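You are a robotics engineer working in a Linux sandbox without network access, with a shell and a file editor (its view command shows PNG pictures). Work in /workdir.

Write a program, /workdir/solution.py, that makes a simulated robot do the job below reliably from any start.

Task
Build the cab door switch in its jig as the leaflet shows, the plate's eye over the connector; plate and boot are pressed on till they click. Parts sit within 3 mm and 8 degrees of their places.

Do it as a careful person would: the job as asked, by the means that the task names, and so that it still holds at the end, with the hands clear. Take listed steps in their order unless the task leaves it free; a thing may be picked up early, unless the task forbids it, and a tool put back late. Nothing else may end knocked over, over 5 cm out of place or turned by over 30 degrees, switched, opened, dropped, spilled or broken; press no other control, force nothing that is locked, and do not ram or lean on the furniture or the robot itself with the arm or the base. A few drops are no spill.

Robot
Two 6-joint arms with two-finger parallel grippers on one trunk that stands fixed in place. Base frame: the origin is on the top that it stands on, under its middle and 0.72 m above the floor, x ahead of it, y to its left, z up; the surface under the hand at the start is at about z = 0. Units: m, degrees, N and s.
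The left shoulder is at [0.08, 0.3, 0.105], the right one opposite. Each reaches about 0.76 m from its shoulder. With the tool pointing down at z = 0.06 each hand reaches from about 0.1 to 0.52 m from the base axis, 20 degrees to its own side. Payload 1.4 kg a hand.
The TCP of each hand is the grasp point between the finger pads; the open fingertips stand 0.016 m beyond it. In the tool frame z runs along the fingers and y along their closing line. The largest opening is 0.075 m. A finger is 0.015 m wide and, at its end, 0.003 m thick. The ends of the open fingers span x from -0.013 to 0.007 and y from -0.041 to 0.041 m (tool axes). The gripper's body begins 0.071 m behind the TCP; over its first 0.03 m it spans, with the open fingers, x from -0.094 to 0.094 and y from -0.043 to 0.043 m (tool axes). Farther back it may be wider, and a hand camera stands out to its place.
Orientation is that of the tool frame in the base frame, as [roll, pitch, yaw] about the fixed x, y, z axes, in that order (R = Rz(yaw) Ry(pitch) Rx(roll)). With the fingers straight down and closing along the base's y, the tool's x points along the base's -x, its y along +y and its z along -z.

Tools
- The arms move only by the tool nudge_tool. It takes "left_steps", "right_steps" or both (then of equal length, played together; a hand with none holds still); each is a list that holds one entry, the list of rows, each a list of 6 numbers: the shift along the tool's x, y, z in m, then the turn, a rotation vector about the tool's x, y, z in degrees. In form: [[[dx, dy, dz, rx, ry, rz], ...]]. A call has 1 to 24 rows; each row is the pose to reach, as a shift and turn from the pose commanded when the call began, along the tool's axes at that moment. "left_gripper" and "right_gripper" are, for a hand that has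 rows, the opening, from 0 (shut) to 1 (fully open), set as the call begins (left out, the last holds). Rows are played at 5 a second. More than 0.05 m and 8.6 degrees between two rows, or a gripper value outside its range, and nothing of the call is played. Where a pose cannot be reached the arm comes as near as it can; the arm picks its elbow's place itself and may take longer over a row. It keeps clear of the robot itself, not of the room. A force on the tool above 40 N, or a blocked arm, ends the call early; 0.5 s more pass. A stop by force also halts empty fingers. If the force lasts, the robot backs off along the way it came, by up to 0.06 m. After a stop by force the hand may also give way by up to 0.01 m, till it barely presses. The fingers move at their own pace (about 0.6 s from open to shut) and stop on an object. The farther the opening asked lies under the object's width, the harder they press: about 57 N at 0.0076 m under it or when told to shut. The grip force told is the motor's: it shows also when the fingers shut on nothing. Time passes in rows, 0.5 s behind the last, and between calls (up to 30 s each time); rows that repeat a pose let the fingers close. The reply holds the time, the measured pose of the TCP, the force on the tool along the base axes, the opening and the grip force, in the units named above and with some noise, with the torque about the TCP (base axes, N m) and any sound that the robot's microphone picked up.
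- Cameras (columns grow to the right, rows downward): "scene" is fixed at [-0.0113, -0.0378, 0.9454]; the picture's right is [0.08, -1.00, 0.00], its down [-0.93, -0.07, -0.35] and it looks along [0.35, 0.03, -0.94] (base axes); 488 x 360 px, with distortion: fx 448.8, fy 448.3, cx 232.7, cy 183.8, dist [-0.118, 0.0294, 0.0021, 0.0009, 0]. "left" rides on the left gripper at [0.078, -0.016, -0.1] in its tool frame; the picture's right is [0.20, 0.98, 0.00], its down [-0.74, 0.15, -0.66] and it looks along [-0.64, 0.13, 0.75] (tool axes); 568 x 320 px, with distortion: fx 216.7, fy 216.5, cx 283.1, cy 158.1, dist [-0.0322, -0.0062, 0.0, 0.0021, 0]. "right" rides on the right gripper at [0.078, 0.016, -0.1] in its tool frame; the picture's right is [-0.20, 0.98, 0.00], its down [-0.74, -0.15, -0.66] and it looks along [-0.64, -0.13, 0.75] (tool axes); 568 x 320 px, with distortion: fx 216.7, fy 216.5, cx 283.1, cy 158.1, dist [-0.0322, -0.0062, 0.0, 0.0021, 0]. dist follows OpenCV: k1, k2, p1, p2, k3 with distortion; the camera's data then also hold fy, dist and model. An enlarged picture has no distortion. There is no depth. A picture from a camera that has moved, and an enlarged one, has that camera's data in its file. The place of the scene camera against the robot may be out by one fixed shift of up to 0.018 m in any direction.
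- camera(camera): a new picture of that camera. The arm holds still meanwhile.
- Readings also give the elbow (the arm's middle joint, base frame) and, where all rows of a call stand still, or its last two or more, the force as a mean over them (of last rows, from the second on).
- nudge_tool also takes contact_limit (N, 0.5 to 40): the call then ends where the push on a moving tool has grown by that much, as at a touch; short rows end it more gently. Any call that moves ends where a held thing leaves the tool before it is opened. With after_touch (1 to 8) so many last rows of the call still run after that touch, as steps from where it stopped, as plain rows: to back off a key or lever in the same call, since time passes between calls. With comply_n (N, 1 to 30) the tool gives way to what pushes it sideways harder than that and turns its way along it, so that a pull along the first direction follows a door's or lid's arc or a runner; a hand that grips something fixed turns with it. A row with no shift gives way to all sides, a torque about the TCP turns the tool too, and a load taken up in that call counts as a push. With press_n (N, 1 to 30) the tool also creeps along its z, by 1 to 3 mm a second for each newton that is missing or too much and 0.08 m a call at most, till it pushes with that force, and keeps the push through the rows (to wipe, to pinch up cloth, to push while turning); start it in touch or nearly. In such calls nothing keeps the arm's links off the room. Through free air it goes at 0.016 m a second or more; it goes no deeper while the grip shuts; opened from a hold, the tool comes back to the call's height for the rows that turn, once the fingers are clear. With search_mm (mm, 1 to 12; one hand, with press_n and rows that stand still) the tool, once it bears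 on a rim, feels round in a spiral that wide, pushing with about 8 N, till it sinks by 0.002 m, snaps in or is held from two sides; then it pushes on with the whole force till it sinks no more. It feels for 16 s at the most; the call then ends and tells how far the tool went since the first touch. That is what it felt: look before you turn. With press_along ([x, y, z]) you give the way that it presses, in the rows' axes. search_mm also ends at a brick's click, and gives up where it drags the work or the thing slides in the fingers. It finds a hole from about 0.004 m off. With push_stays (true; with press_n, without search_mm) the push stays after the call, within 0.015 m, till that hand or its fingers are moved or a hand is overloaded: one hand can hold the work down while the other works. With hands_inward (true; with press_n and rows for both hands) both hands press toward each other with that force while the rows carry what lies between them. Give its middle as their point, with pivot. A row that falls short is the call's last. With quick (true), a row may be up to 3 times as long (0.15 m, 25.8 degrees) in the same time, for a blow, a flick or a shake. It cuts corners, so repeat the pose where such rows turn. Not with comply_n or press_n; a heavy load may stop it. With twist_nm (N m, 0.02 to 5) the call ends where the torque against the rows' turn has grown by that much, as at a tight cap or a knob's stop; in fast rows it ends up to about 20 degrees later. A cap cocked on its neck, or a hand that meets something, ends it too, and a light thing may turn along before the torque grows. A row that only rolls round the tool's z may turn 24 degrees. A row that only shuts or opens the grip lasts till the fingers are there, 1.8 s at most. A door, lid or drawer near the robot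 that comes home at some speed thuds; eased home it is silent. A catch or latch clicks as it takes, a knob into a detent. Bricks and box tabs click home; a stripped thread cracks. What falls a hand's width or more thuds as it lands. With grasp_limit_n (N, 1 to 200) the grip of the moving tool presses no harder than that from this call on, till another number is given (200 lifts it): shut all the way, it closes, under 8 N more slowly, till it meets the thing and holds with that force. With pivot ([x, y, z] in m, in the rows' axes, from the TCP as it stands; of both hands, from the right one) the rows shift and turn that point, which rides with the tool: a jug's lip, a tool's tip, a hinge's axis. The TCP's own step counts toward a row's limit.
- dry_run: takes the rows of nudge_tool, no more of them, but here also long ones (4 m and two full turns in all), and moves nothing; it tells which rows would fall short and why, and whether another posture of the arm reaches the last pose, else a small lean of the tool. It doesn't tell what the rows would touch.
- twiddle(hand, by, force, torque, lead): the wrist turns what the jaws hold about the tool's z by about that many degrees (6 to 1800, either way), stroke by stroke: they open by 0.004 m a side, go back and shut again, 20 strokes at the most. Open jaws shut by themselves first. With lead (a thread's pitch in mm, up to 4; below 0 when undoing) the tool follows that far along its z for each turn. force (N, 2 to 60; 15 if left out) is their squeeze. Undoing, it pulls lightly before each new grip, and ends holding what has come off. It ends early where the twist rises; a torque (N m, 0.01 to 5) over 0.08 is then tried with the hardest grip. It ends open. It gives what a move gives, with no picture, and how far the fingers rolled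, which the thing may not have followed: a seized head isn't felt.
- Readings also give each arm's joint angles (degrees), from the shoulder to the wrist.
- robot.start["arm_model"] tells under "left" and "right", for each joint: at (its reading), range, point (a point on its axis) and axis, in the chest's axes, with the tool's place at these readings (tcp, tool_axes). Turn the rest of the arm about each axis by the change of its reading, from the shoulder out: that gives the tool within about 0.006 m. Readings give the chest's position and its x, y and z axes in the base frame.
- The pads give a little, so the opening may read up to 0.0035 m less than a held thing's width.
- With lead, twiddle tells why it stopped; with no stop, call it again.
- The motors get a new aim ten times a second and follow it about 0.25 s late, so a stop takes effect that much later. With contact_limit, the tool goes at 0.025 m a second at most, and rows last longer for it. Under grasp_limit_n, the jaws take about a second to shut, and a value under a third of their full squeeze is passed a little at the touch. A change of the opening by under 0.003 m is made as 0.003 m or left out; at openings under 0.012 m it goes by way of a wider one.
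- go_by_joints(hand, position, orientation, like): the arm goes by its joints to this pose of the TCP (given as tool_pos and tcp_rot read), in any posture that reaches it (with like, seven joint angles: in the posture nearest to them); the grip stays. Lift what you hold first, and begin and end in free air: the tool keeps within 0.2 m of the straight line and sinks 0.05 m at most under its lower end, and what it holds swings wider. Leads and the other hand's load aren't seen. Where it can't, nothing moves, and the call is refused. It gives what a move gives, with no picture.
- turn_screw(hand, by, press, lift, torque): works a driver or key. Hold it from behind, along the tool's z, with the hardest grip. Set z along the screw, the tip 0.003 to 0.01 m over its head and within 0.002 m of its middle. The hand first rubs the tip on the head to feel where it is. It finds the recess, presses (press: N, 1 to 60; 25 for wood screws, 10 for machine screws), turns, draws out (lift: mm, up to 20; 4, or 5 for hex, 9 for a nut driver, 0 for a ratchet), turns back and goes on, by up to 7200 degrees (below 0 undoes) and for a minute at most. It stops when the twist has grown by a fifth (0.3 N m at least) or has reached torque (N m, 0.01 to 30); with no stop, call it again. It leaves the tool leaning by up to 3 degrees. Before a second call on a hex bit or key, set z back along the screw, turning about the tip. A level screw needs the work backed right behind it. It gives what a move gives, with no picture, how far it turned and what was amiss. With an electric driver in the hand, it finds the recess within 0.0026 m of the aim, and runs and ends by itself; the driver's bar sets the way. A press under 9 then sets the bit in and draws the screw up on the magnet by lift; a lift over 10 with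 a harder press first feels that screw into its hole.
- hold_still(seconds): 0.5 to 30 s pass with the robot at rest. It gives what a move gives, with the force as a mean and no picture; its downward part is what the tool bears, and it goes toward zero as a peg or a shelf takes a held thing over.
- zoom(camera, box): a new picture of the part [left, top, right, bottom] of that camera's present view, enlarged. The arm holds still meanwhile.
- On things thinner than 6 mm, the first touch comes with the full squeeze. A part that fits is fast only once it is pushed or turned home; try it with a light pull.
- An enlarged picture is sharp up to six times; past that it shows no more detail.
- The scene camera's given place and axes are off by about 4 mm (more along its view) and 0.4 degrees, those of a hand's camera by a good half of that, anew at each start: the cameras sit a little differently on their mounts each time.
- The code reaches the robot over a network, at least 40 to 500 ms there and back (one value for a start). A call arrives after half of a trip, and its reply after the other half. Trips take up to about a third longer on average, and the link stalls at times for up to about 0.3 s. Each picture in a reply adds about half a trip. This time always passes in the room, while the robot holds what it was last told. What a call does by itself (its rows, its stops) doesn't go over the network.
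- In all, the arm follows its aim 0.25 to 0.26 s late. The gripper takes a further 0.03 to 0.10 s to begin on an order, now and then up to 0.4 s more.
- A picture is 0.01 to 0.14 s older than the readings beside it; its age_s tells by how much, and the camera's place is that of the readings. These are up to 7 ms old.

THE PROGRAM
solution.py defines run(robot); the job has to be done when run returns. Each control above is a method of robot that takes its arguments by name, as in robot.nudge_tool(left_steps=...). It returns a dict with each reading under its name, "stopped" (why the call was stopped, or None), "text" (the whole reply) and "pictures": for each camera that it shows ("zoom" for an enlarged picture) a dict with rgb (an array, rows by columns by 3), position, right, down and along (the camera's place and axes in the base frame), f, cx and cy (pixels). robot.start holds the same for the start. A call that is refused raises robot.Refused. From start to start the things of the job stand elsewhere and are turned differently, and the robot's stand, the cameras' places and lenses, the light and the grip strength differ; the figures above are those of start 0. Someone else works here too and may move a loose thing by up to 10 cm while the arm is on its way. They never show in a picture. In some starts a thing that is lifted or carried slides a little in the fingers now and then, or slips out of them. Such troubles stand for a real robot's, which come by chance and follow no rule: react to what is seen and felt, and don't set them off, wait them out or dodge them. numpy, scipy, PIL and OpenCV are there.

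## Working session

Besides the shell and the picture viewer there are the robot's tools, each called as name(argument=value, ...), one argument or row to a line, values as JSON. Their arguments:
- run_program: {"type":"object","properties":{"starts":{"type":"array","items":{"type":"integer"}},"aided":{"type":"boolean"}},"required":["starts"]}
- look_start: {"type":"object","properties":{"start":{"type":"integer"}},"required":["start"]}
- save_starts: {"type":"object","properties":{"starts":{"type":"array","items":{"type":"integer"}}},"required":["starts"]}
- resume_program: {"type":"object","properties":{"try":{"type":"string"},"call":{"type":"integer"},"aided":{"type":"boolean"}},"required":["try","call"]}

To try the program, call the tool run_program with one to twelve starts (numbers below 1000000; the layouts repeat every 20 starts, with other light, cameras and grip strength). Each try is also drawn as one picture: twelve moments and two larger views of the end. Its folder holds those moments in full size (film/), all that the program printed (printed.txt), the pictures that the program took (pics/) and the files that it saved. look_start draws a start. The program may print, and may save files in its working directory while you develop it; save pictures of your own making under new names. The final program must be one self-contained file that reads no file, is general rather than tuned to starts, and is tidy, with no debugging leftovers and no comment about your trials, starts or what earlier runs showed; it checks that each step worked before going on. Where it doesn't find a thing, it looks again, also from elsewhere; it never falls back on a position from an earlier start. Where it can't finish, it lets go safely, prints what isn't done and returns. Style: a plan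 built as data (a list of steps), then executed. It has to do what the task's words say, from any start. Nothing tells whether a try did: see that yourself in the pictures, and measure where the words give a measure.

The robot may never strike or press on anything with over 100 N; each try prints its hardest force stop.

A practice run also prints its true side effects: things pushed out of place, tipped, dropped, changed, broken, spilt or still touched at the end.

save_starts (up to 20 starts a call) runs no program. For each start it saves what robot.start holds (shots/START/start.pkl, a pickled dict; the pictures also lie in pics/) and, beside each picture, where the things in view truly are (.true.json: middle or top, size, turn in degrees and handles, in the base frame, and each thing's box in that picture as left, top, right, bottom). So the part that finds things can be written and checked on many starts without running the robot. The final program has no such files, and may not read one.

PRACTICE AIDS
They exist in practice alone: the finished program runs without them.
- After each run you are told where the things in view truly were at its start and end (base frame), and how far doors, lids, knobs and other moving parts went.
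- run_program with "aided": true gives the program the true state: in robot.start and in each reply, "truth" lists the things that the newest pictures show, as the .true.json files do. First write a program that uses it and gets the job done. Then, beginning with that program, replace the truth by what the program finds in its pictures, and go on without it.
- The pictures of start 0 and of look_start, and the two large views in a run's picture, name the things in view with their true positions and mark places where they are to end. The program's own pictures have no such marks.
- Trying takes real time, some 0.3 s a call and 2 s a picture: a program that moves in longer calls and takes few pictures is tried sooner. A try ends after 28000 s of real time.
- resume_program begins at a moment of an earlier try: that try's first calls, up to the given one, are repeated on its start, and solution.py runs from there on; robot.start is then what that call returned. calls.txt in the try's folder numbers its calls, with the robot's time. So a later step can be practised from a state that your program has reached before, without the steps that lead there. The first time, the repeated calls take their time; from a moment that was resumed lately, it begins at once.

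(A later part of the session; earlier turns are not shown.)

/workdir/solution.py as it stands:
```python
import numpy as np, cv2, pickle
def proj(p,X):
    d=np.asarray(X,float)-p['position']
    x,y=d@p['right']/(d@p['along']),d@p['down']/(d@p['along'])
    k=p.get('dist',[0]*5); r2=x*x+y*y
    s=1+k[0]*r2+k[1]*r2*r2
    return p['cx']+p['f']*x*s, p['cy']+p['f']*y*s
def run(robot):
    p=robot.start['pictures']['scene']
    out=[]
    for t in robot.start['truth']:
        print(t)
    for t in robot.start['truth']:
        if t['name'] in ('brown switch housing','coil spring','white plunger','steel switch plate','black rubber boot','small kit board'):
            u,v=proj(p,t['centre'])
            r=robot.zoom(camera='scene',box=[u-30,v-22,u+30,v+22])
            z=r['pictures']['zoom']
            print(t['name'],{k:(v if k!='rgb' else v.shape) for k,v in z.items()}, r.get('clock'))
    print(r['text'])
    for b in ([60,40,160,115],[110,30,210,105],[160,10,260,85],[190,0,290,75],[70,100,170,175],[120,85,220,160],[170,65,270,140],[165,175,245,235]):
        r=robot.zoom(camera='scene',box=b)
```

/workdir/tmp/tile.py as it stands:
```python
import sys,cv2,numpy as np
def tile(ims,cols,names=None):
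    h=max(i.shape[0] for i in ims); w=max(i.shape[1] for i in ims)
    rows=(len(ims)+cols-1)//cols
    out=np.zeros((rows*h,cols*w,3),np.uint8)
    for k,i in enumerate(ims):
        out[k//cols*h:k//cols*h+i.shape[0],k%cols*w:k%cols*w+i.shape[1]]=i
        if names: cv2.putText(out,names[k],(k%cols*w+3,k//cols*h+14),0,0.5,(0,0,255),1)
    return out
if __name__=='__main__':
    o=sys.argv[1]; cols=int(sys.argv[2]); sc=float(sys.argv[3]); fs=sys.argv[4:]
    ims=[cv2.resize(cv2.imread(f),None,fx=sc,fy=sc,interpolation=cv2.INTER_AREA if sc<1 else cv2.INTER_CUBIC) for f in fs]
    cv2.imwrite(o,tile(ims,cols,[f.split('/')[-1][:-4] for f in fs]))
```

View /workdir/tmp/a.png

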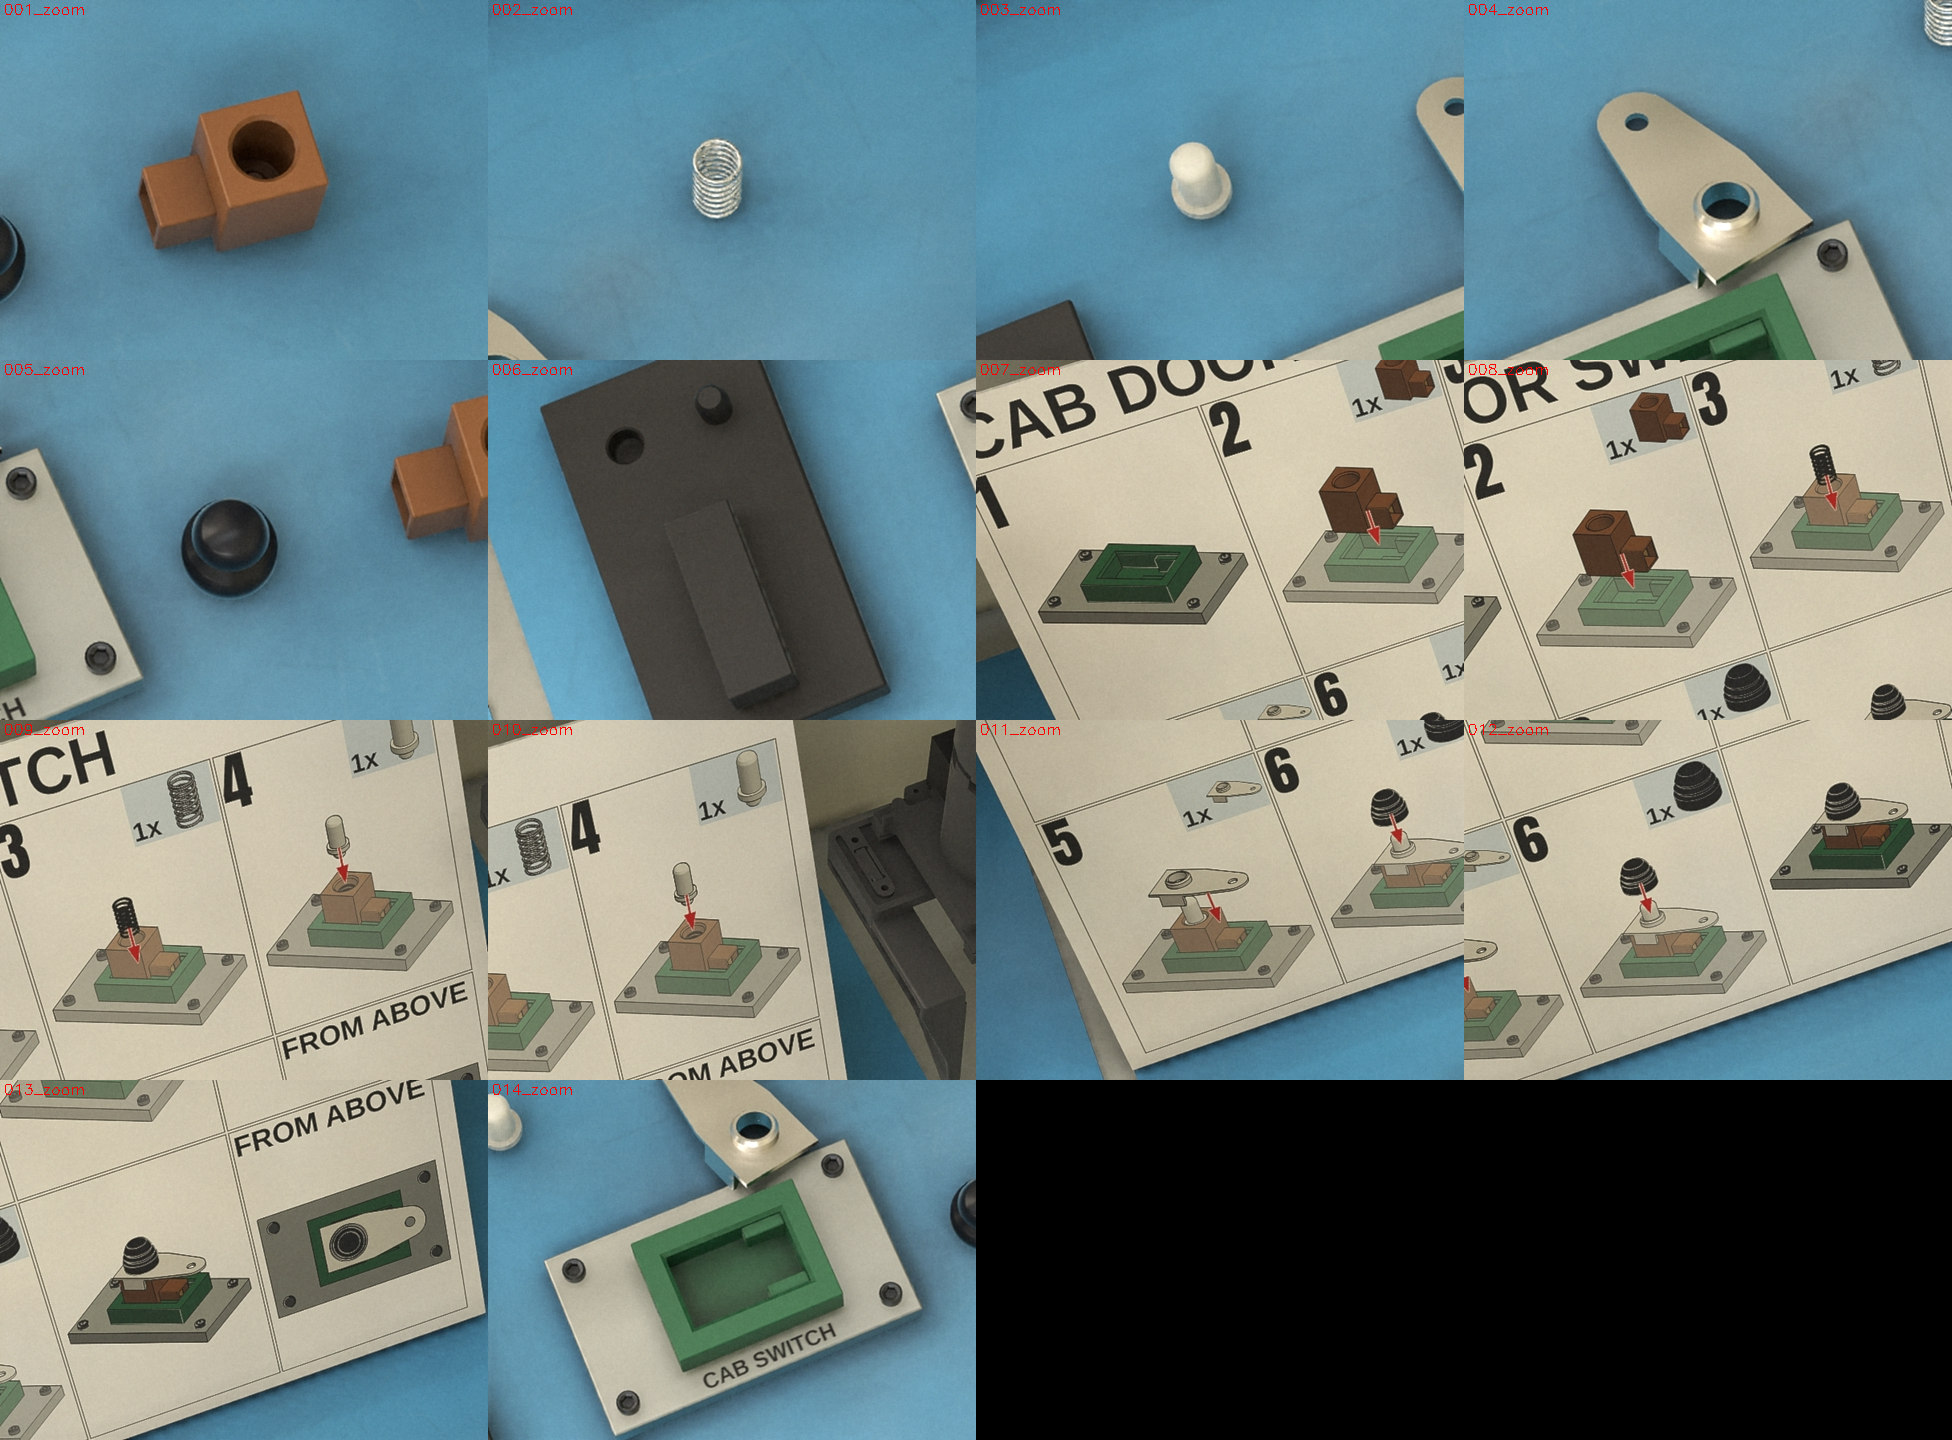

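```bash
cd /workdir; mkdir -p dev; cat > dev/base0.py <<'E'
import numpy as np, cv2, pickle, time
from scipy.spatial.transform import Rotation as Rot, Slerp
def down(head,pitch=0,roll=0):
    # head: direction (deg) in which the camera looks; pitch>0 swings the fingertips forward
    return (Rot.from_euler('z',head,degrees=True)*Rot.from_euler('y',-pitch,degrees=True)*Rot.from_euler('x',roll,degrees=True)).as_matrix()@np.diag([-1.,1,-1])
def proj(p,X):
    d=np.asarray(X,float)-p['position']
    x,y=d@p['right']/(d@p['along']),d@p['down']/(d@p['along'])
    k=p.get('dist',[0]*5); r2=x*x+y*y
    s=1+k[0]*r2+k[1]*r2*r2
    return p['cx']+p['f']*x*s, p['cy']+p['f']*y*s
LOG=[]
def slim(r):
    o={k:v for k,v in r.items() if k!='pictures'}
    o['pictures']={c:dict(p) for c,p in r.get('pictures',{}).items()}
    return o
def log(tag,r,**k):
    LOG.append(dict(tag=tag,r=slim(r),**k))
def save():
    for e in LOG:
        for p in e['r']['pictures'].values():
            if 'rgb' in p:
                p['png']=cv2.imencode('.png',p.pop('rgb'))[1].tobytes()
    pickle.dump(LOG,open('log.pkl','wb'))
class Arm:
    def __init__(s,robot,side):
        s.robot=robot; s.side=side; s.read(robot.start); s.cp,s.cR=s.p.copy(),s.R.copy()
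    def read(s,r):
        s.p=np.array(r[s.side+'_tool_pos']); s.R=Rot.from_euler('xyz',r[s.side+'_tcp_rot'],degrees=True).as_matrix(); s.r=r
    def rows(s,p,R,step=0.035,astep=8):
        dp=s.cR.T@(np.array(p)-s.cp); rv=Rot.from_matrix(s.cR.T@R).as_rotvec(degrees=True)
        n=int(max(1,np.ceil(np.linalg.norm(dp)/step),np.ceil(np.linalg.norm(rv)/astep)))
        return [list(np.r_[dp,rv]*(i+1)/n) for i in range(n)]
    def play(s,rows,tag='move',**k):
        r=s.robot.nudge_tool(**{s.side+'_steps':[[[float(x) for x in w] for w in rows]]},**k)
        l=np.array(rows[-1]); s.cp=s.cp+s.cR@l[:3]; s.cR=s.cR@Rot.from_rotvec(l[3:],degrees=True).as_matrix()
        s.read(r); log(tag,r,side=s.side,cp=s.cp.copy(),cR=s.cR.copy(),rows=rows,k=k)
        print(tag,s.side,'t',r['clock'],'cmd',s.cp.round(4),'err mm',((s.p-s.cp)*1000).round(1),'deg',Rot.from_matrix(s.R@s.cR.T).as_rotvec(degrees=True).round(1),'F',r[s.side+'_contact_force'],'q',r[s.side+'_joint angles'],r['stopped'])
        return r
    def go(s,p,R,hold=0,step=0.035,**k):
        rows=s.rows(p,R,step)
        while len(rows)+hold>24:
            s.play(rows[:min(24,len(rows)-1)],**k); rows=s.rows(p,R,step)
        return s.play(rows+[rows[-1]]*hold,**k)
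    def pic(s,box=None,tag='pic',cam=None):
        cam=cam or s.side
        r=s.robot.camera(camera=cam) if box is None else s.robot.zoom(camera=cam,box=[float(b) for b in box])
        log(tag,r,side=s.side,state=slim(s.r),cam=cam)
        return list(r['pictures'].values())[0]
E
cat > dev/e1.py <<'E'
def run(robot):
    log('start',robot.start)
    a=Arm(robot,'right')
    r=a.play([[0,0,0,0,0,0]]*2); print(r['text']); print(r.keys(), r['pictures'].keys())
    rows=a.rows([0.3,-0.15,0.3],down(30))
    r=robot.dry_run(right_steps=[[[float(x) for x in w] for w in rows]]); print(r)
    r=a.go([0.3,-0.2,0.13],down(30),hold=2); print(r['text'])
    a.pic()
    for p,h in (([0.22,-0.04,0.13],60),([0.24,0.0,0.10],90),([0.24,0.02,0.075],90),([0.24,0.02,0.075],45),([0.24,0.02,0.075],0)):
        a.go(p,down(h),hold=2)
        a.pic(); a.pic([284-140,0,284+140,158])
    r=robot.camera(camera='scene'); print({k:v for k,v in r.items() if k!='pictures'})
    a.play([[0,0,0,0,0,0]]*3,right_gripper=0.4); a.pic()
    a.play([[0,0,0,0,0,0]]*3,right_gripper=0.0); a.pic()
    save()
E
cat dev/base0.py dev/e1.py > solution.py
```

```text
(no output)
```

run_program(
  starts=[12],
)

```text
start 12: the program ran to its end; ended at 19 s after 24 calls; force stops 0; side effects: none; picture: runs/004_start12/film.png
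truly, at the start (base frame, m): brown switch housing middle [0.197, -0.151, 0.018], turned 81.0 degrees; coil spring middle [0.3, -0.094, 0.013], turned -131.0 degrees; white plunger middle [0.309, 0.071, 0.015], turned 145.0 degrees; steel switch plate middle [0.282, -0.009, 0.009], turned 17.0 degrees; black rubber boot middle [0.208, -0.081, 0.011], turned 165.0 degrees; grey switch cover middle [0.301, 0.256, 0.008], turned -16.0 degrees; grey switch cover middle [0.292, 0.331, 0.008], turned 6.0 degrees; red thumb screw middle [0.318, 0.44, 0.024], turned -90.0 degrees; red thumb screw middle [0.318, 0.48, 0.024], turned -90.0 degrees; leaflet middle [0.487, 0.5, 0.133], turned -90.0 degrees; grey switch cover middle [0.191, 0.258, 0.008], turned 11.0 degrees; screw holder middle [0.318, 0.5, 0.008], turned -90.0 degrees; grey switch cover middle [0.182, 0.323, 0.008], turned -10.0 degrees; small kit board middle [0.238, 0.145, 0.011], turned -90.0 degrees; red thumb screw middle [0.318, 0.52, 0.024], turned -90.0 degrees; leaflet middle [0.482, -0.013, 0.133], turned -92.0 degrees
truly, at the end (base frame, m): brown switch housing middle [0.197, -0.151, 0.018], turned 81.0 degrees; coil spring middle [0.3, -0.094, 0.013], turned -131.0 degrees; white plunger middle [0.309, 0.071, 0.015], turned 145.0 degrees; steel switch plate middle [0.282, -0.009, 0.009], turned 17.0 degrees; black rubber boot middle [0.208, -0.081, 0.011], turned 165.0 degrees; small kit board middle [0.238, 0.145, 0.011], turned -90.0 degrees; boot tip middle [0.288, 0.26, 0.018], slid to 0.0 (shut 0.0, open 0.004); grey switch cover middle [0.301, 0.256, 0.008], turned -16.0 degrees; grey switch cover middle [0.292, 0.331, 0.008], turned 6.0 degrees; red thumb screw middle [0.318, 0.44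, 0.024], turned -90.0 degrees; red thumb screw middle [0.318, 0.48, 0.024], turned -90.0 degrees; leaflet middle [0.487, 0.5, 0.133], turned -90.0 degrees; leaflet middle [0.477, 0.001, 0.133], turned -93.0 degrees; grey switch cover middle [0.191, 0.258, 0.008], turned 11.0 degrees; screw holder middle [0.318, 0.5, 0.008], turned -90.0 degrees; grey switch cover middle [0.182, 0.323, 0.008], turned -10.0 degrees
truly, parts that move: boot tip slides from 0 (shut) to 4 (open) mm: 0 at the start, 0 to 0 on the way, 0 at the end
e last pose from here; it does with the tool turned by [15.0, -26.0, 0.0] degrees about the base axes)', 'right hand would fall short': 'row 2, 3, 4, 5, 6, 7, 8 (row 2: joint 4 at its end (1 is at the shoulder); short by 0.015 m and 2.0 degrees; no clear posture reaches the last pose from here; it does with the tool turned by [15.0, -26.0, 0.0] degrees about the base axes)', 'pictures': {}}
move right t 3.0 cmd [ 0.3  -0.2   0.13] err mm [ 0.2  3.3 -0.8] deg [ 0.1  0.5 -0.3] F [1.5, 0.5, 0.1] q [24.0, 7.6, 0.0, 95.6, 77.2, 89.7, -5.7] None
clock: 3.0
left_tool_pos: [0.3964, 0.2962, 0.1317]
left_tcp_rot: [-179.7, -1.2, -179.9]
left_contact_force: [-0.4, -0.7, -0.5]
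left_mean force: [0.01, -0.09, -0.02]
left_moment: [0.0, -0.01, 0.01]
left_opening: 0.075
left_grasp_force: 0.0
left_joint angles: [0.4, 25.7, 0.0, 71.7, 83.8, 89.7, 0.6]
left_elbow: [0.194, 0.299, 0.343]
right_tool_pos: [0.3002, -0.1967, 0.1292]
right_tcp_rot: [179.6, -0.4, -150.3]
right_contact_force: [1.5, 0.5, 0.1]
right_mean force: [0.67, 0.4, 0.25]
right_moment: [0.01, 0.01, -0.01]
right_opening: 0.075
right_grasp_force: 0.1
right_joint angles: [24.0, 7.6, 0.0, 95.6, 77.2, 89.7, -5.7]
right_elbow: [0.1099, -0.2781, 0.367]
right joints allow a turn about the tool's z of: [130.0, -120.0]
chest position: [-0.0, -0.0, 0.105]
chest axes: [[1.0, 0.0, 0.0], [0.0, 1.0, 0.0], [0.0, 0.0, 1.0]]
move right t 5.4 cmd [ 0.22 -0.04  0.13] err mm [-2.5  0.4 -0.8] deg [0.2 0.2 0.2] F [-0.9, -1.1, -0.5] q [58.9, 16.7, 0.0, 84.3, 78.8, 89.7, -1.3] None
move right t 7.7 cmd [ 0.24 -0.    0.1 ] err mm [-0.3 -2.8  1.7] deg [-0.2  0.2 -0.3] F [-0.2, -1.2, -1.0] q [62.2, 25.7, 0.0, 78.3, 76.2, 89.9, -27.5] None
move right t 9.3 cmd [0.24  0.02  0.075] err mm [ 0.5 -4.6 -0.7] deg [-0.3  0.2  0.1] F [0.1, -0.7, 0.4] q [63.3, 30.1, 0.0, 78.1, 72.2, 89.9, -26.7] None
move right t 11.9 cmd [0.24  0.02  0.075] err mm [-0.4  1.   0.4] deg [0.1 0.  0.3] F [-0.2, 0.4, 0.2] q [59.1, 31.5, 0.0, 75.5, 72.9, 89.9, 13.7] None
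move right t 14.6 cmd [0.24  0.02  0.075] err mm [-0.5  0.4 -2.7] deg [-0.5  0.4  0.5] F [0.9, 1.0, 0.5] q [55.1, 27.7, 0.0, 82.0, 70.9, 90.0, 54.7] None
{'stopped': None, 'text': 'taken', 'taken': ''}
move right t 16.8 cmd [0.24  0.02  0.075] err mm [-0.6  0.3 -2.7] deg [-0.6  0.4  0.3] F [0.5, 1.1, 0.5] q [55.1, 27.7, 0.0, 82.1, 70.9, 90.0, 54.9] None
move right t 18.5 cmd [0.24  0.02  0.075] err mm [-0.4  0.  -2.7] deg [-0.6  0.4  0.4] F [0.3, 1.2, -0.1] q [55.1, 27.7, 0.0, 82.1, 70.9, 90.0, 54.7] None
```

```bash
cd /workdir; ls runs/004_start12 runs/004_start12/film; head -c 3000 runs/004_start12/printed.txt;  python3 tmp/tile.py tmp/a.png 3 1 $(ls runs/004_start12/pics/*.png | grep -v 000_)
```

```text
runs/004_start12:
calls.txt
film
film.png
log.pkl
pics
printed.txt
solution.py

runs/004_start12/film:
00_0s.png
01_0s.png
02_5s.png
03_5s.png
04_5s.png
05_12s.png
06_12s.png
07_15s.png
08_15s.png
09_15s.png
10_19s.png
11_19s.png
move right t 1.0 cmd [ 0.3975 -0.2972  0.1266] err mm [0.  0.2 0. ] deg [0. 0. 0.] F [0.2, 0.0, 0.4] q [0.3, 25.2, 0.0, 73.3, 81.9, 89.7, 0.5] None
clock: 1.0
left_tool_pos: [0.3964, 0.2962, 0.1317]
left_tcp_rot: [-179.7, -1.2, -179.9]
left_contact_force: [0.4, 0.8, 0.6]
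left_mean force: [0.07, 0.19, -0.18]
left_moment: [0.01, 0.01, -0.02]
left_opening: 0.075
left_grasp_force: 0.0
left_joint angles: [0.4, 25.7, 0.0, 71.7, 83.8, 89.7, 0.6]
left_elbow: [0.194, 0.299, 0.343]
right_tool_pos: [0.3975, -0.297, 0.1266]
right_tcp_rot: [179.7, -0.5, 179.8]
right_contact_force: [0.2, 0.0, 0.4]
right_mean force: [-0.23, 0.12, 0.18]
right_moment: [-0.03, 0.02, -0.02]
right_opening: 0.075
right_grasp_force: 0.1
right_joint angles: [0.3, 25.2, 0.0, 73.3, 81.9, 89.7, 0.5]
right_elbow: [0.193, -0.2991, 0.3441]
right joints allow a turn about the tool's z of: [120.0, -120.0]
chest position: [-0.0, -0.0, 0.105]
chest axes: [[1.0, 0.0, 0.0], [0.0, 1.0, 0.0], [0.0, 0.0, 1.0]]
dict_keys(['stopped', 'text', 'clock', 'left_tool_pos', 'left_tcp_rot', 'left_contact_force', 'left_mean force', 'left_moment', 'left_opening', 'left_grasp_force', 'left_joint angles', 'left_elbow', 'right_tool_pos', 'right_tcp_rot', 'right_contact_force', 'right_mean force', 'right_moment', 'right_opening', 'right_grasp_force', 'right_joint angles', 'right_elbow', "right joints allow a turn about the tool's z of", 'chest position', 'chest axes', 'pictures']) dict_keys([])
{'stopped': None, 'text': 'right hand would fall short: row 2, 3, 4, 5, 6, 7, 8 (row 2: joint 4 at its end (1 is at the shoulder); short by 0.015 m and 2.0 degrees; no clear posture reaches the last pose from here; it does with the tool turned by [15.0, -26.0, 0.0] degrees about the base axes)', 'right hand would fall short': 'row 2, 3, 4, 5, 6, 7, 8 (row 2: joint 4 at its end (1 is at the shoulder); short by 0.015 m and 2.0 degrees; no clear posture reaches the last pose from here; it does with the tool turned by [15.0, -26.0, 0.0] degrees about the base axes)', 'pictures': {}}
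move right t 3.0 cmd [ 0.3  -0.2   0.13] err mm [ 0.2  3.3 -0.8] deg [ 0.1  0.5 -0.3] F [1.5, 0.5, 0.1] q [24.0, 7.6, 0.0, 95.6, 77.2, 89.7, -5.7] None
clock: 3.0
left_tool_pos: [0.3964, 0.2962, 0.1317]
left_tcp_rot: [-179.7, -1.2, -179.9]
left_contact_force: [-0.4, -0.7, -0.5]
left_mean force: [0.01, -0.09, -0.02]
left_moment: [0.0, -0.01, 0.01]
left_opening: 0.075
left_grasp_force: 0.0
left_joint angles: [0.4, 25.7, 0.0, 71.7, 83.8, 89.7, 0.6]
left_elbow: [0.194, 0.299, 0.343]
right_tool_pos: [0.3002, -0.1967, 0.1292]
right_tcp_rot: [179.6, -0.4, -150.3]
right_contact_force: [1.5, 0.5, 0.1]
right_mean force: [0.67, 0.4, 0.25]
right_moment: [0.01, 0.01, -0.01]
right_opening: 0.075
right_grasp_force: 0.1
right_joint angles: [24.0, 7.6, 0.0, 95.6, 77.2, 89.7, -5.7]
right_elbow: [0.1099, -0.2781, 0.367]
right joints allow a turn about the tool's z of: [130.0, -120.0]
chest position: [-0.0, -0.0, 0.105]
chest axes: [[1.0, 0.0, 0.0], [0.0, 1.0, 0.0], [0.0
```

View /workdir/runs/004_start12/film.png

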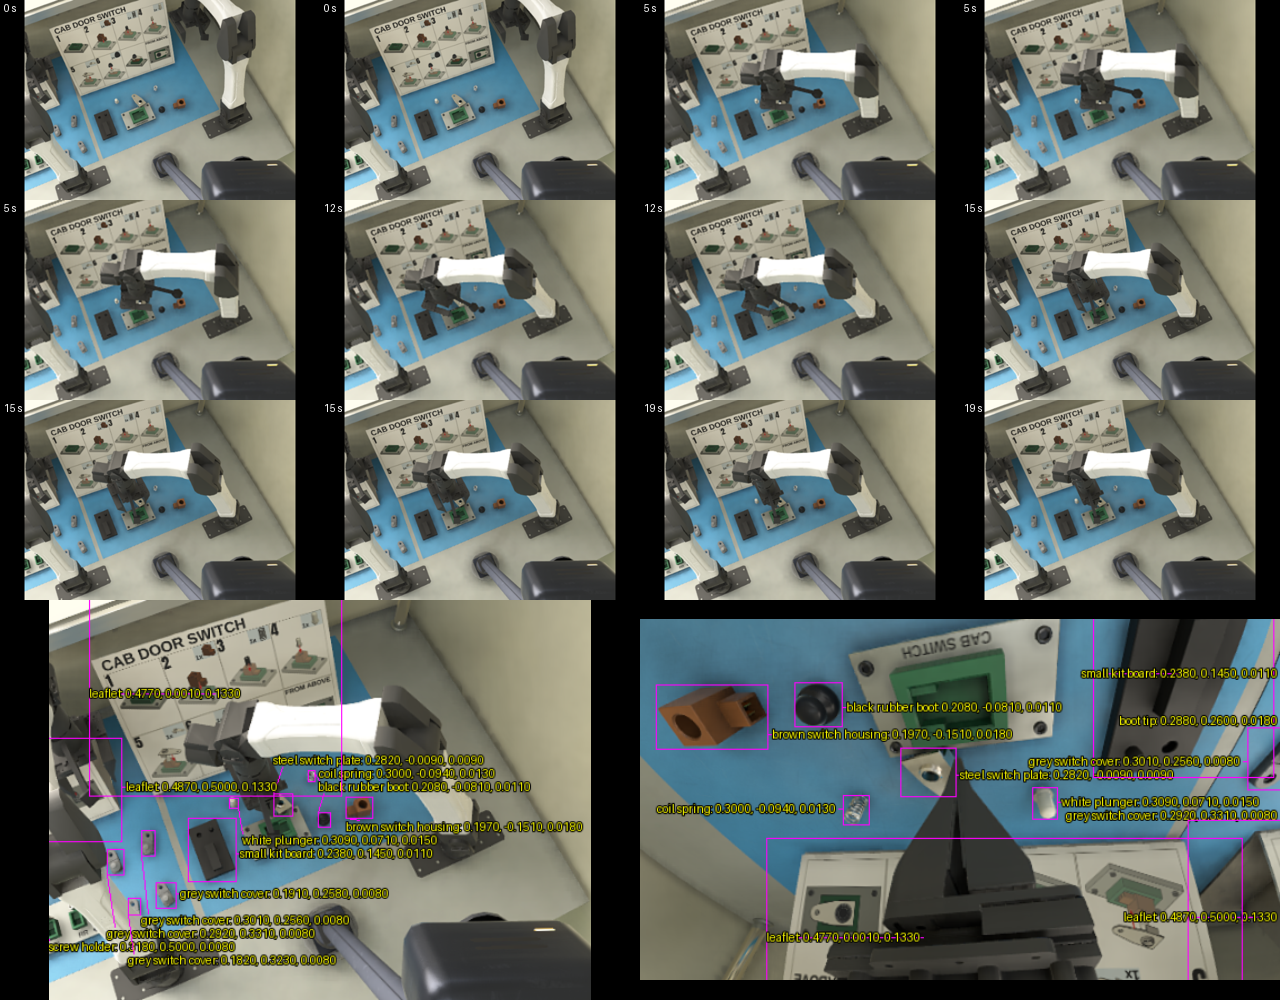

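View /workdir/tmp/a.png

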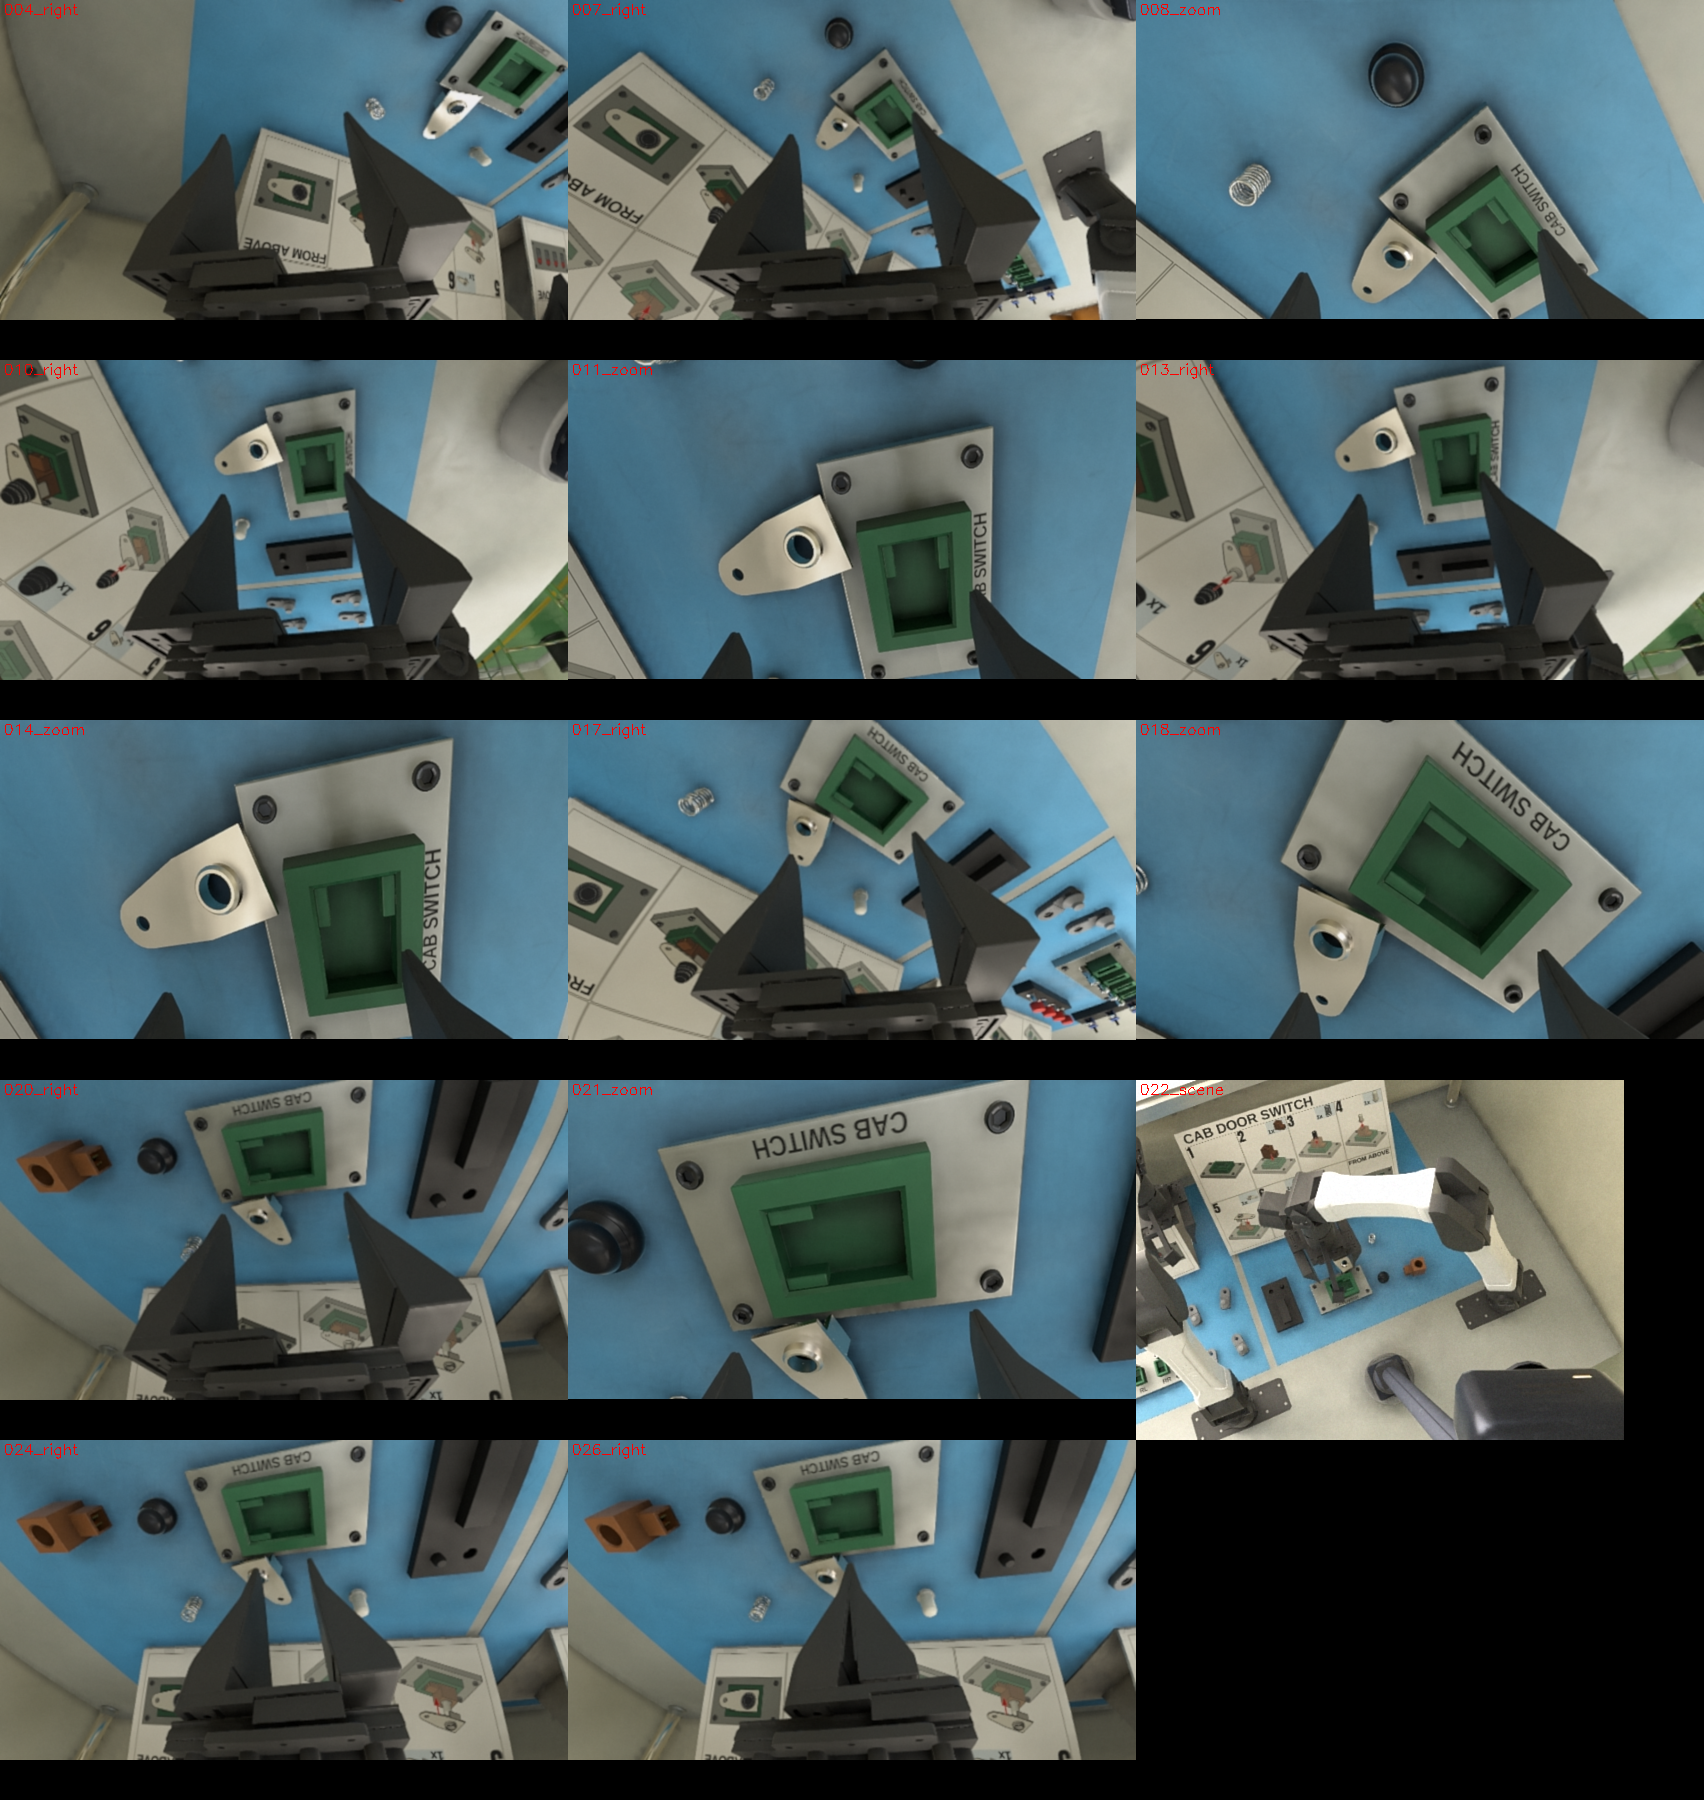

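```bash
cd /workdir; cat > dev/e2.py <<'E'
def camnow(a):
    sg=1 if a.side=='right' else -1
    p0=a.robot.start['pictures'][a.side]
    R0=Rot.from_euler('xyz',a.robot.start[a.side+'_tcp_rot'],degrees=True).as_matrix(); t0=np.array(a.robot.start[a.side+'_tool_pos'])
    M=a.R@R0.T
    return dict(p0,position=a.p+M@(p0['position']-t0),right=M@p0['right'],down=M@p0['down'],along=M@p0['along'])
def zoom_at(a,X,rad,tag):
    c=camnow(a); u,v=proj(c,X); d=(np.array(X)-c['position'])@c['along']
    if d<0.02 or not(10<u<558 and 5<v<260): return
    h=min(158,rad/d*c['f']); w=h*568/320
    u=np.clip(u,w,568-w); v=np.clip(v,h,320-h)
    return a.pic([u-w,v-h,u+w,v+h],tag)
def run(robot):
    log('start',robot.start)
    T={t['name']:np.array(t['centre']) for t in robot.start['truth']}
    J=np.array([0.21,0.02,0.015])
    for side,sg in (('right',1),('left',-1)):
        a=Arm(robot,side)
        a.go([0.27,-0.297*sg,0.12],down(0))
        a.go([0.24,-0.15*sg,0.12],down(40*sg))
        a.pic([0,0,568,320],'full')
        for (dx,dy,z,h,pt,rl) in ((0,-0.01,0.09,90,0,0),(0,0,0.09,45,0,0),(0.0,0,0.09,0,0,0),(0,0,0.09,-45,0,0),(-0.02,-0.04,0.13,60,20,0),(-0.03,-0.1,0.08,60,25,0),(0.0,0.0,0.12,100,0,20),(0.01,0.0,0.09,150,0,0),(0.03,-0.06,0.10,120,0,-15),(-0.03,0.03,0.10,20,0,0)):
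            a.go([J[0]+dx,J[1]+dy*sg,z],down(h*sg,pt,rl*sg),hold=2)
            zoom_at(a,J,0.065,'jig')
            if side=='right' and h in (90,0,60,150) or side=='left' and h in (90,45,120):
                for n in ('brown switch housing','coil spring','white plunger','steel switch plate','black rubber boot'):
                    zoom_at(a,T[n],0.04,n)
        a.go([0.24,-0.15*sg,0.12],down(40*sg))
        a.go([0.24,-0.35*sg,0.12],down(0))
    save()
E
cat dev/base0.py dev/e2.py > solution.py
```

```text
(no output)
```

run_program(
  starts=[12],
  aided=true,
)

```text
start 12: the program ran to its end; ended at 74 s after 83 calls; force stops 0; side effects: none; picture: runs/005_start12/film.png
truly, at the start (base frame, m): brown switch housing middle [0.197, -0.151, 0.018], turned 81.0 degrees; coil spring middle [0.3, -0.094, 0.013], turned -131.0 degrees; white plunger middle [0.309, 0.071, 0.015], turned 145.0 degrees; steel switch plate middle [0.282, -0.009, 0.009], turned 17.0 degrees; black rubber boot middle [0.208, -0.081, 0.011], turned 165.0 degrees; grey switch cover middle [0.301, 0.256, 0.008], turned -16.0 degrees; grey switch cover middle [0.292, 0.331, 0.008], turned 6.0 degrees; red thumb screw middle [0.318, 0.44, 0.024], turned -90.0 degrees; red thumb screw middle [0.318, 0.48, 0.024], turned -90.0 degrees; leaflet middle [0.487, 0.5, 0.133], turned -90.0 degrees; grey switch cover middle [0.191, 0.258, 0.008], turned 11.0 degrees; screw holder middle [0.318, 0.5, 0.008], turned -90.0 degrees; grey switch cover middle [0.182, 0.323, 0.008], turned -10.0 degrees; small kit board middle [0.238, 0.145, 0.011], turned -90.0 degrees; red thumb screw middle [0.318, 0.52, 0.024], turned -90.0 degrees; leaflet middle [0.482, -0.013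, 0.133], turned -92.0 degrees
truly, at the end (base frame, m): brown switch housing middle [0.197, -0.151, 0.018], turned 81.0 degrees; coil spring middle [0.3, -0.094, 0.013], turned -131.0 degrees; white plunger middle [0.309, 0.071, 0.015], turned 145.0 degrees; steel switch plate middle [0.282, -0.009, 0.009], turned 17.0 degrees; black rubber boot middle [0.208, -0.081, 0.011], turned 165.0 degrees; grey switch cover middle [0.182, 0.323, 0.008], turned -10.0 degrees; grey switch cover middle [0.292, 0.331, 0.008], turned 6.0 degrees; grey switch cover middle [0.191, 0.258, 0.008], turned 11.0 degrees; red thumb screw middle [0.318, 0.44, 0.024], turned -90.0 degrees; grey switch cover middle [0.301, 0.256, 0.008], turned -16.0 degrees; red thumb screw middle [0.318, 0.48, 0.024], turned -90.0 degrees; screw holder middle [0.318, 0.5, 0.008], turned -90.0 degrees; red thumb screw middle [0.318, 0.52, 0.024], turned -90.0 degrees; small kit board middle [0.238, 0.145, 0.011], turned -90.0 degrees; leaflet middle [0.487, 0.5, 0.133], turned -90.0 degrees; switch carrier middle [0.243, 0.7, 0.008], turned -90.0 degrees
truly, parts that move: boot tip slides from 0 (shut) to 4 (open) mm: 0 at the start, 0 to 0 on the way, 0 at the end
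2, 21.8, 0.0, 84.3, 70.0, 92.0, 51.1] None
move right t 35.6 cmd [ 0.24 -0.15  0.12] err mm [-15.1 -14.6 -14.8] deg [ 2.5 -3.5 -5.7] F [0.6, -0.4, -0.6] q [38.8, -7.1, 0.0, 115.1, 67.6, 90.4, 4.5] None
move right t 37.4 cmd [ 0.24 -0.35  0.12] err mm [-44.3 -14.2 -25.3] deg [ 2.4 -2.9 -5.5] F [1.0, 0.0, 0.4] q [-23.7, -19.4, 0.0, 127.1, 70.4, 86.8, -18.1] None
move left t 38.8 cmd [0.27  0.297 0.12 ] err mm [-0.5  0.3  3.3] deg [-0.2  0.1  0.1] F [1.2, 0.3, 1.2] q [0.4, -4.0, 0.0, 108.8, 75.2, 89.8, 0.6] None
move left t 40.8 cmd [0.24 0.15 0.12] err mm [ 0.3 -1.6  1.5] deg [-0.1  0.1  0.2] F [0.9, 0.1, 0.6] q [39.9, 1.6, 0.0, 103.8, 74.6, 89.9, 0.2] None
move left t 43.4 cmd [0.21 0.03 0.09] err mm [-0.8  2.7  1.7] deg [-0.2  0.2  0.7] F [-1.0, 1.6, -0.6] q [64.2, 16.3, 0.0, 93.4, 70.2, 89.8, -25.1] None
move left t 46.8 cmd [0.21 0.02 0.09] err mm [-0.5  1.6  0.8] deg [-0.1  0.  -0.4] F [-0.7, 0.1, -0.5] q [59.7, 19.2, 0.0, 89.9, 70.8, 89.9, 14.3] None
move left t 50.3 cmd [0.21 0.02 0.09] err mm [-0.1 -1.2 -2.6] deg [ 0.4  0.4 -0.5] F [-0.1, -2.0, 1.2] q [55.4, 16.3, 0.0, 94.6, 69.7, 89.9, 54.9] None
move left t 52.7 cmd [0.21 0.02 0.09] err mm [ 0.3 -1.2 -1.6] deg [ 0.4  0.2 -0.3] F [0.0, -0.1, -0.2] q [54.1, 9.1, 0.0, 103.1, 68.3, 90.1, 98.8] None
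move left t 56.8 cmd [0.19 0.06 0.13] err mm [ 2.3 -0.5 -0.7] deg [0.5 0.1 0.6] F [0.0, 0.1, 1.5] q [61.4, -8.0, 0.0, 110.8, 57.7, 90.8, 1.8] None
move left t 58.6 cmd [0.18 0.12 0.08] err mm [ 1.6 -2.9  0.8] deg [ 0.2 -0.1  0.5] F [-0.5, -0.3, 0.1] q [56.0, -25.2, 0.0, 135.0, 45.3, 88.6, -3.3] None
move left t 60.9 cmd [0.21 0.02 0.12] err mm [-1.5  9.5 -2.4] deg [-1.6 -2.2  3.7] F [0.5, 1.8, 0.0] q [58.4, 25.0, 0.0, 77.4, 87.6, 75.4, -39.3] None
move left t 63.5 cmd [0.22 0.02 0.09] err mm [-1.4  6.2 -5.4] deg [-1.2 -1.3  3.9] F [0.8, -1.2, 0.5] q [68.1, 10.3, 0.0, 102.7, 65.5, 90.9, -77.9] None
move left t 65.7 cmd [0.24 0.08 0.1 ] err mm [-5.   5.7 -5.8] deg [-1.4 -1.4  2.6] F [-0.2, 0.0, 0.8] q [63.9, -6.7, 0.0, 120.0, 52.7, 99.5, -54.6] None
move left t 70.5 cmd [ 0.18 -0.01  0.1 ] err mm [-0.7  5.6 -4.2] deg [-1.8 -2.1  2.8] F [0.2, 1.0, -0.2] q [63.6, 16.3, 0.0, 92.2, 69.1, 91.2, 46.3] None
move left t 72.4 cmd [0.24 0.15 0.12] err mm [-10.3   4.3  -8.9] deg [-1.5 -2.2  3.6] F [0.4, -0.7, -0.3] q [40.2, -3.2, 0.0, 110.5, 70.1, 90.4, 3.8] None
move left t 74.2 cmd [0.24 0.35 0.12] err mm [-23.8   8.2 -15.3] deg [-1.5 -1.5  3.4] F [-0.6, -0.1, -1.2] q [-18.4, -14.7, 0.0, 121.8, 71.9, 88.1, -15.0] None
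```

```bash
cd /workdir; cat > dev/util.py <<'E'
import pickle,cv2,numpy as np,sys
sys.path.insert(0,'/workdir/tmp')
from tile import tile
def load(run):
    L=pickle.load(open(f'/workdir/runs/{run}/log.pkl','rb'))
    for e in L:
        for p in e['r']['pictures'].values():
            if 'png' in p: p['rgb']=cv2.imdecode(np.frombuffer(p.pop('png'),np.uint8),1)
    return L
def pic(e): return list(e['r']['pictures'].values())[0]
E
cat > tmp/v.py <<'E'
import sys; sys.path.insert(0,'dev')
from util import *
L=load('005_start12')
ims=[];names=[]
for n in ('brown switch housing','steel switch plate','white plunger','black rubber boot','coil spring'):
    k=0
    for i,e in enumerate(L):
        if e['tag']==n and k<6:
            im=pic(e)['rgb'][:,124:444,::-1].copy(); ims.append(im); names.append(f"{i} f={pic(e)['f']}"); k+=1
    while k<6: ims.append(np.zeros((320,320,3),np.uint8)); names.append(''); k+=1
cv2.imwrite('tmp/a.png',tile(ims,6,names))
E
python3 tmp/v.py; grep move runs/005_start12/printed.txt | head -14 | cut -c1-190
```

```text
move right t 1.4 cmd [ 0.27  -0.297  0.12 ] err mm [ 1.5  0.3 -1.2] deg [ 0.1  0.5 -0. ] F [0.2, 0.1, 0.9] q [0.7, -3.1, 0.0, 109.2, 74.5, 89.9, 0.7] None
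move right t 3.0 cmd [ 0.24 -0.15  0.12] err mm [-1.2  0.6 -0.2] deg [ 0.3 -0.  -0.2] F [0.3, -0.2, -0.4] q [39.9, 1.0, 0.0, 104.7, 74.0, 89.8, 0.2] None
move right t 5.7 cmd [0.21 0.01 0.09] err mm [ 0.2 -0.1 -0. ] deg [ 0.4 -0.  -0.3] F [0.7, -1.0, -0.5] q [66.9, 24.9, 0.0, 82.0, 72.8, 89.8, -22.8] None
move right t 8.5 cmd [0.21 0.02 0.09] err mm [-1.  -0.4 -0.1] deg [-0.   0.1  0.4] F [-0.6, -1.0, -0.5] q [62.8, 27.6, 0.0, 78.1, 74.3, 89.8, 17.4] None
move right t 10.9 cmd [0.21 0.02 0.09] err mm [-0.2 -0.4 -2.8] deg [-0.6  0.5  0.3] F [1.4, 1.6, -0.1] q [58.8, 23.6, 0.0, 84.6, 72.5, 89.9, 58.4] None
move right t 14.3 cmd [0.21 0.02 0.09] err mm [ 0.4  0.3 -2.1] deg [-0.5  0.4  0.4] F [0.3, 1.5, 0.3] q [57.8, 16.2, 0.0, 94.5, 69.9, 89.9, 102.5] None
move right t 18.3 cmd [ 0.19 -0.02  0.13] err mm [ 0.6  0.9 -1.3] deg [-0.6  0.  -0.4] F [0.4, 0.9, -0.1] q [65.4, -0.2, 0.0, 103.7, 57.1, 92.2, 5.4] None
move right t 20.8 cmd [ 0.18 -0.08  0.08] err mm [-0.1  0.9  0.5] deg [-0.2  0.  -0.1] F [0.2, 1.1, 0.8] q [61.8, -17.3, 0.0, 130.2, 42.3, 90.9, 1.7] None
move right t 24.0 cmd [0.21 0.02 0.12] err mm [ -3.8 -12.   -2.7] deg [ 3.  -3.6 -5.9] F [-1.5, -1.5, -0.8] q [61.5, 30.4, 0.0, 68.8, 87.5, 75.2, -34.0] None
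move right t 26.6 cmd [0.22 0.02 0.09] err mm [ -4.1 -12.5  -6.3] deg [ 2.4 -2.6 -6. ] F [-0.1, 0.5, 0.7] q [71.0, 15.9, 0.0, 96.1, 65.0, 91.8, -73.1] None
move right t 29.7 cmd [ 0.24 -0.04  0.1 ] err mm [ -9.8 -13.5  -8. ] deg [ 2.3 -2.7 -5.1] F [-0.1, 0.8, 0.1] q [68.3, -0.8, 0.0, 115.3, 51.3, 102.0, -48.0] None
move right t 33.5 cmd [0.18 0.05 0.1 ] err mm [-1.5 -9.9 -3.1] deg [ 2.9 -3.3 -4.9] F [-0.1, -0.8, 0.1] q [66.2, 21.8, 0.0, 84.3, 70.0, 92.0, 51.1] None
move right t 35.6 cmd [ 0.24 -0.15  0.12] err mm [-15.1 -14.6 -14.8] deg [ 2.5 -3.5 -5.7] F [0.6, -0.4, -0.6] q [38.8, -7.1, 0.0, 115.1, 67.6, 90.4, 4.5] None
move right t 37.4 cmd [ 0.24 -0.35  0.12] err mm [-44.3 -14.2 -25.3] deg [ 2.4 -2.9 -5.5] F [1.0, 0.0, 0.4] q [-23.7, -19.4, 0.0, 127.1, 70.4, 86.8, -18.1] None
```

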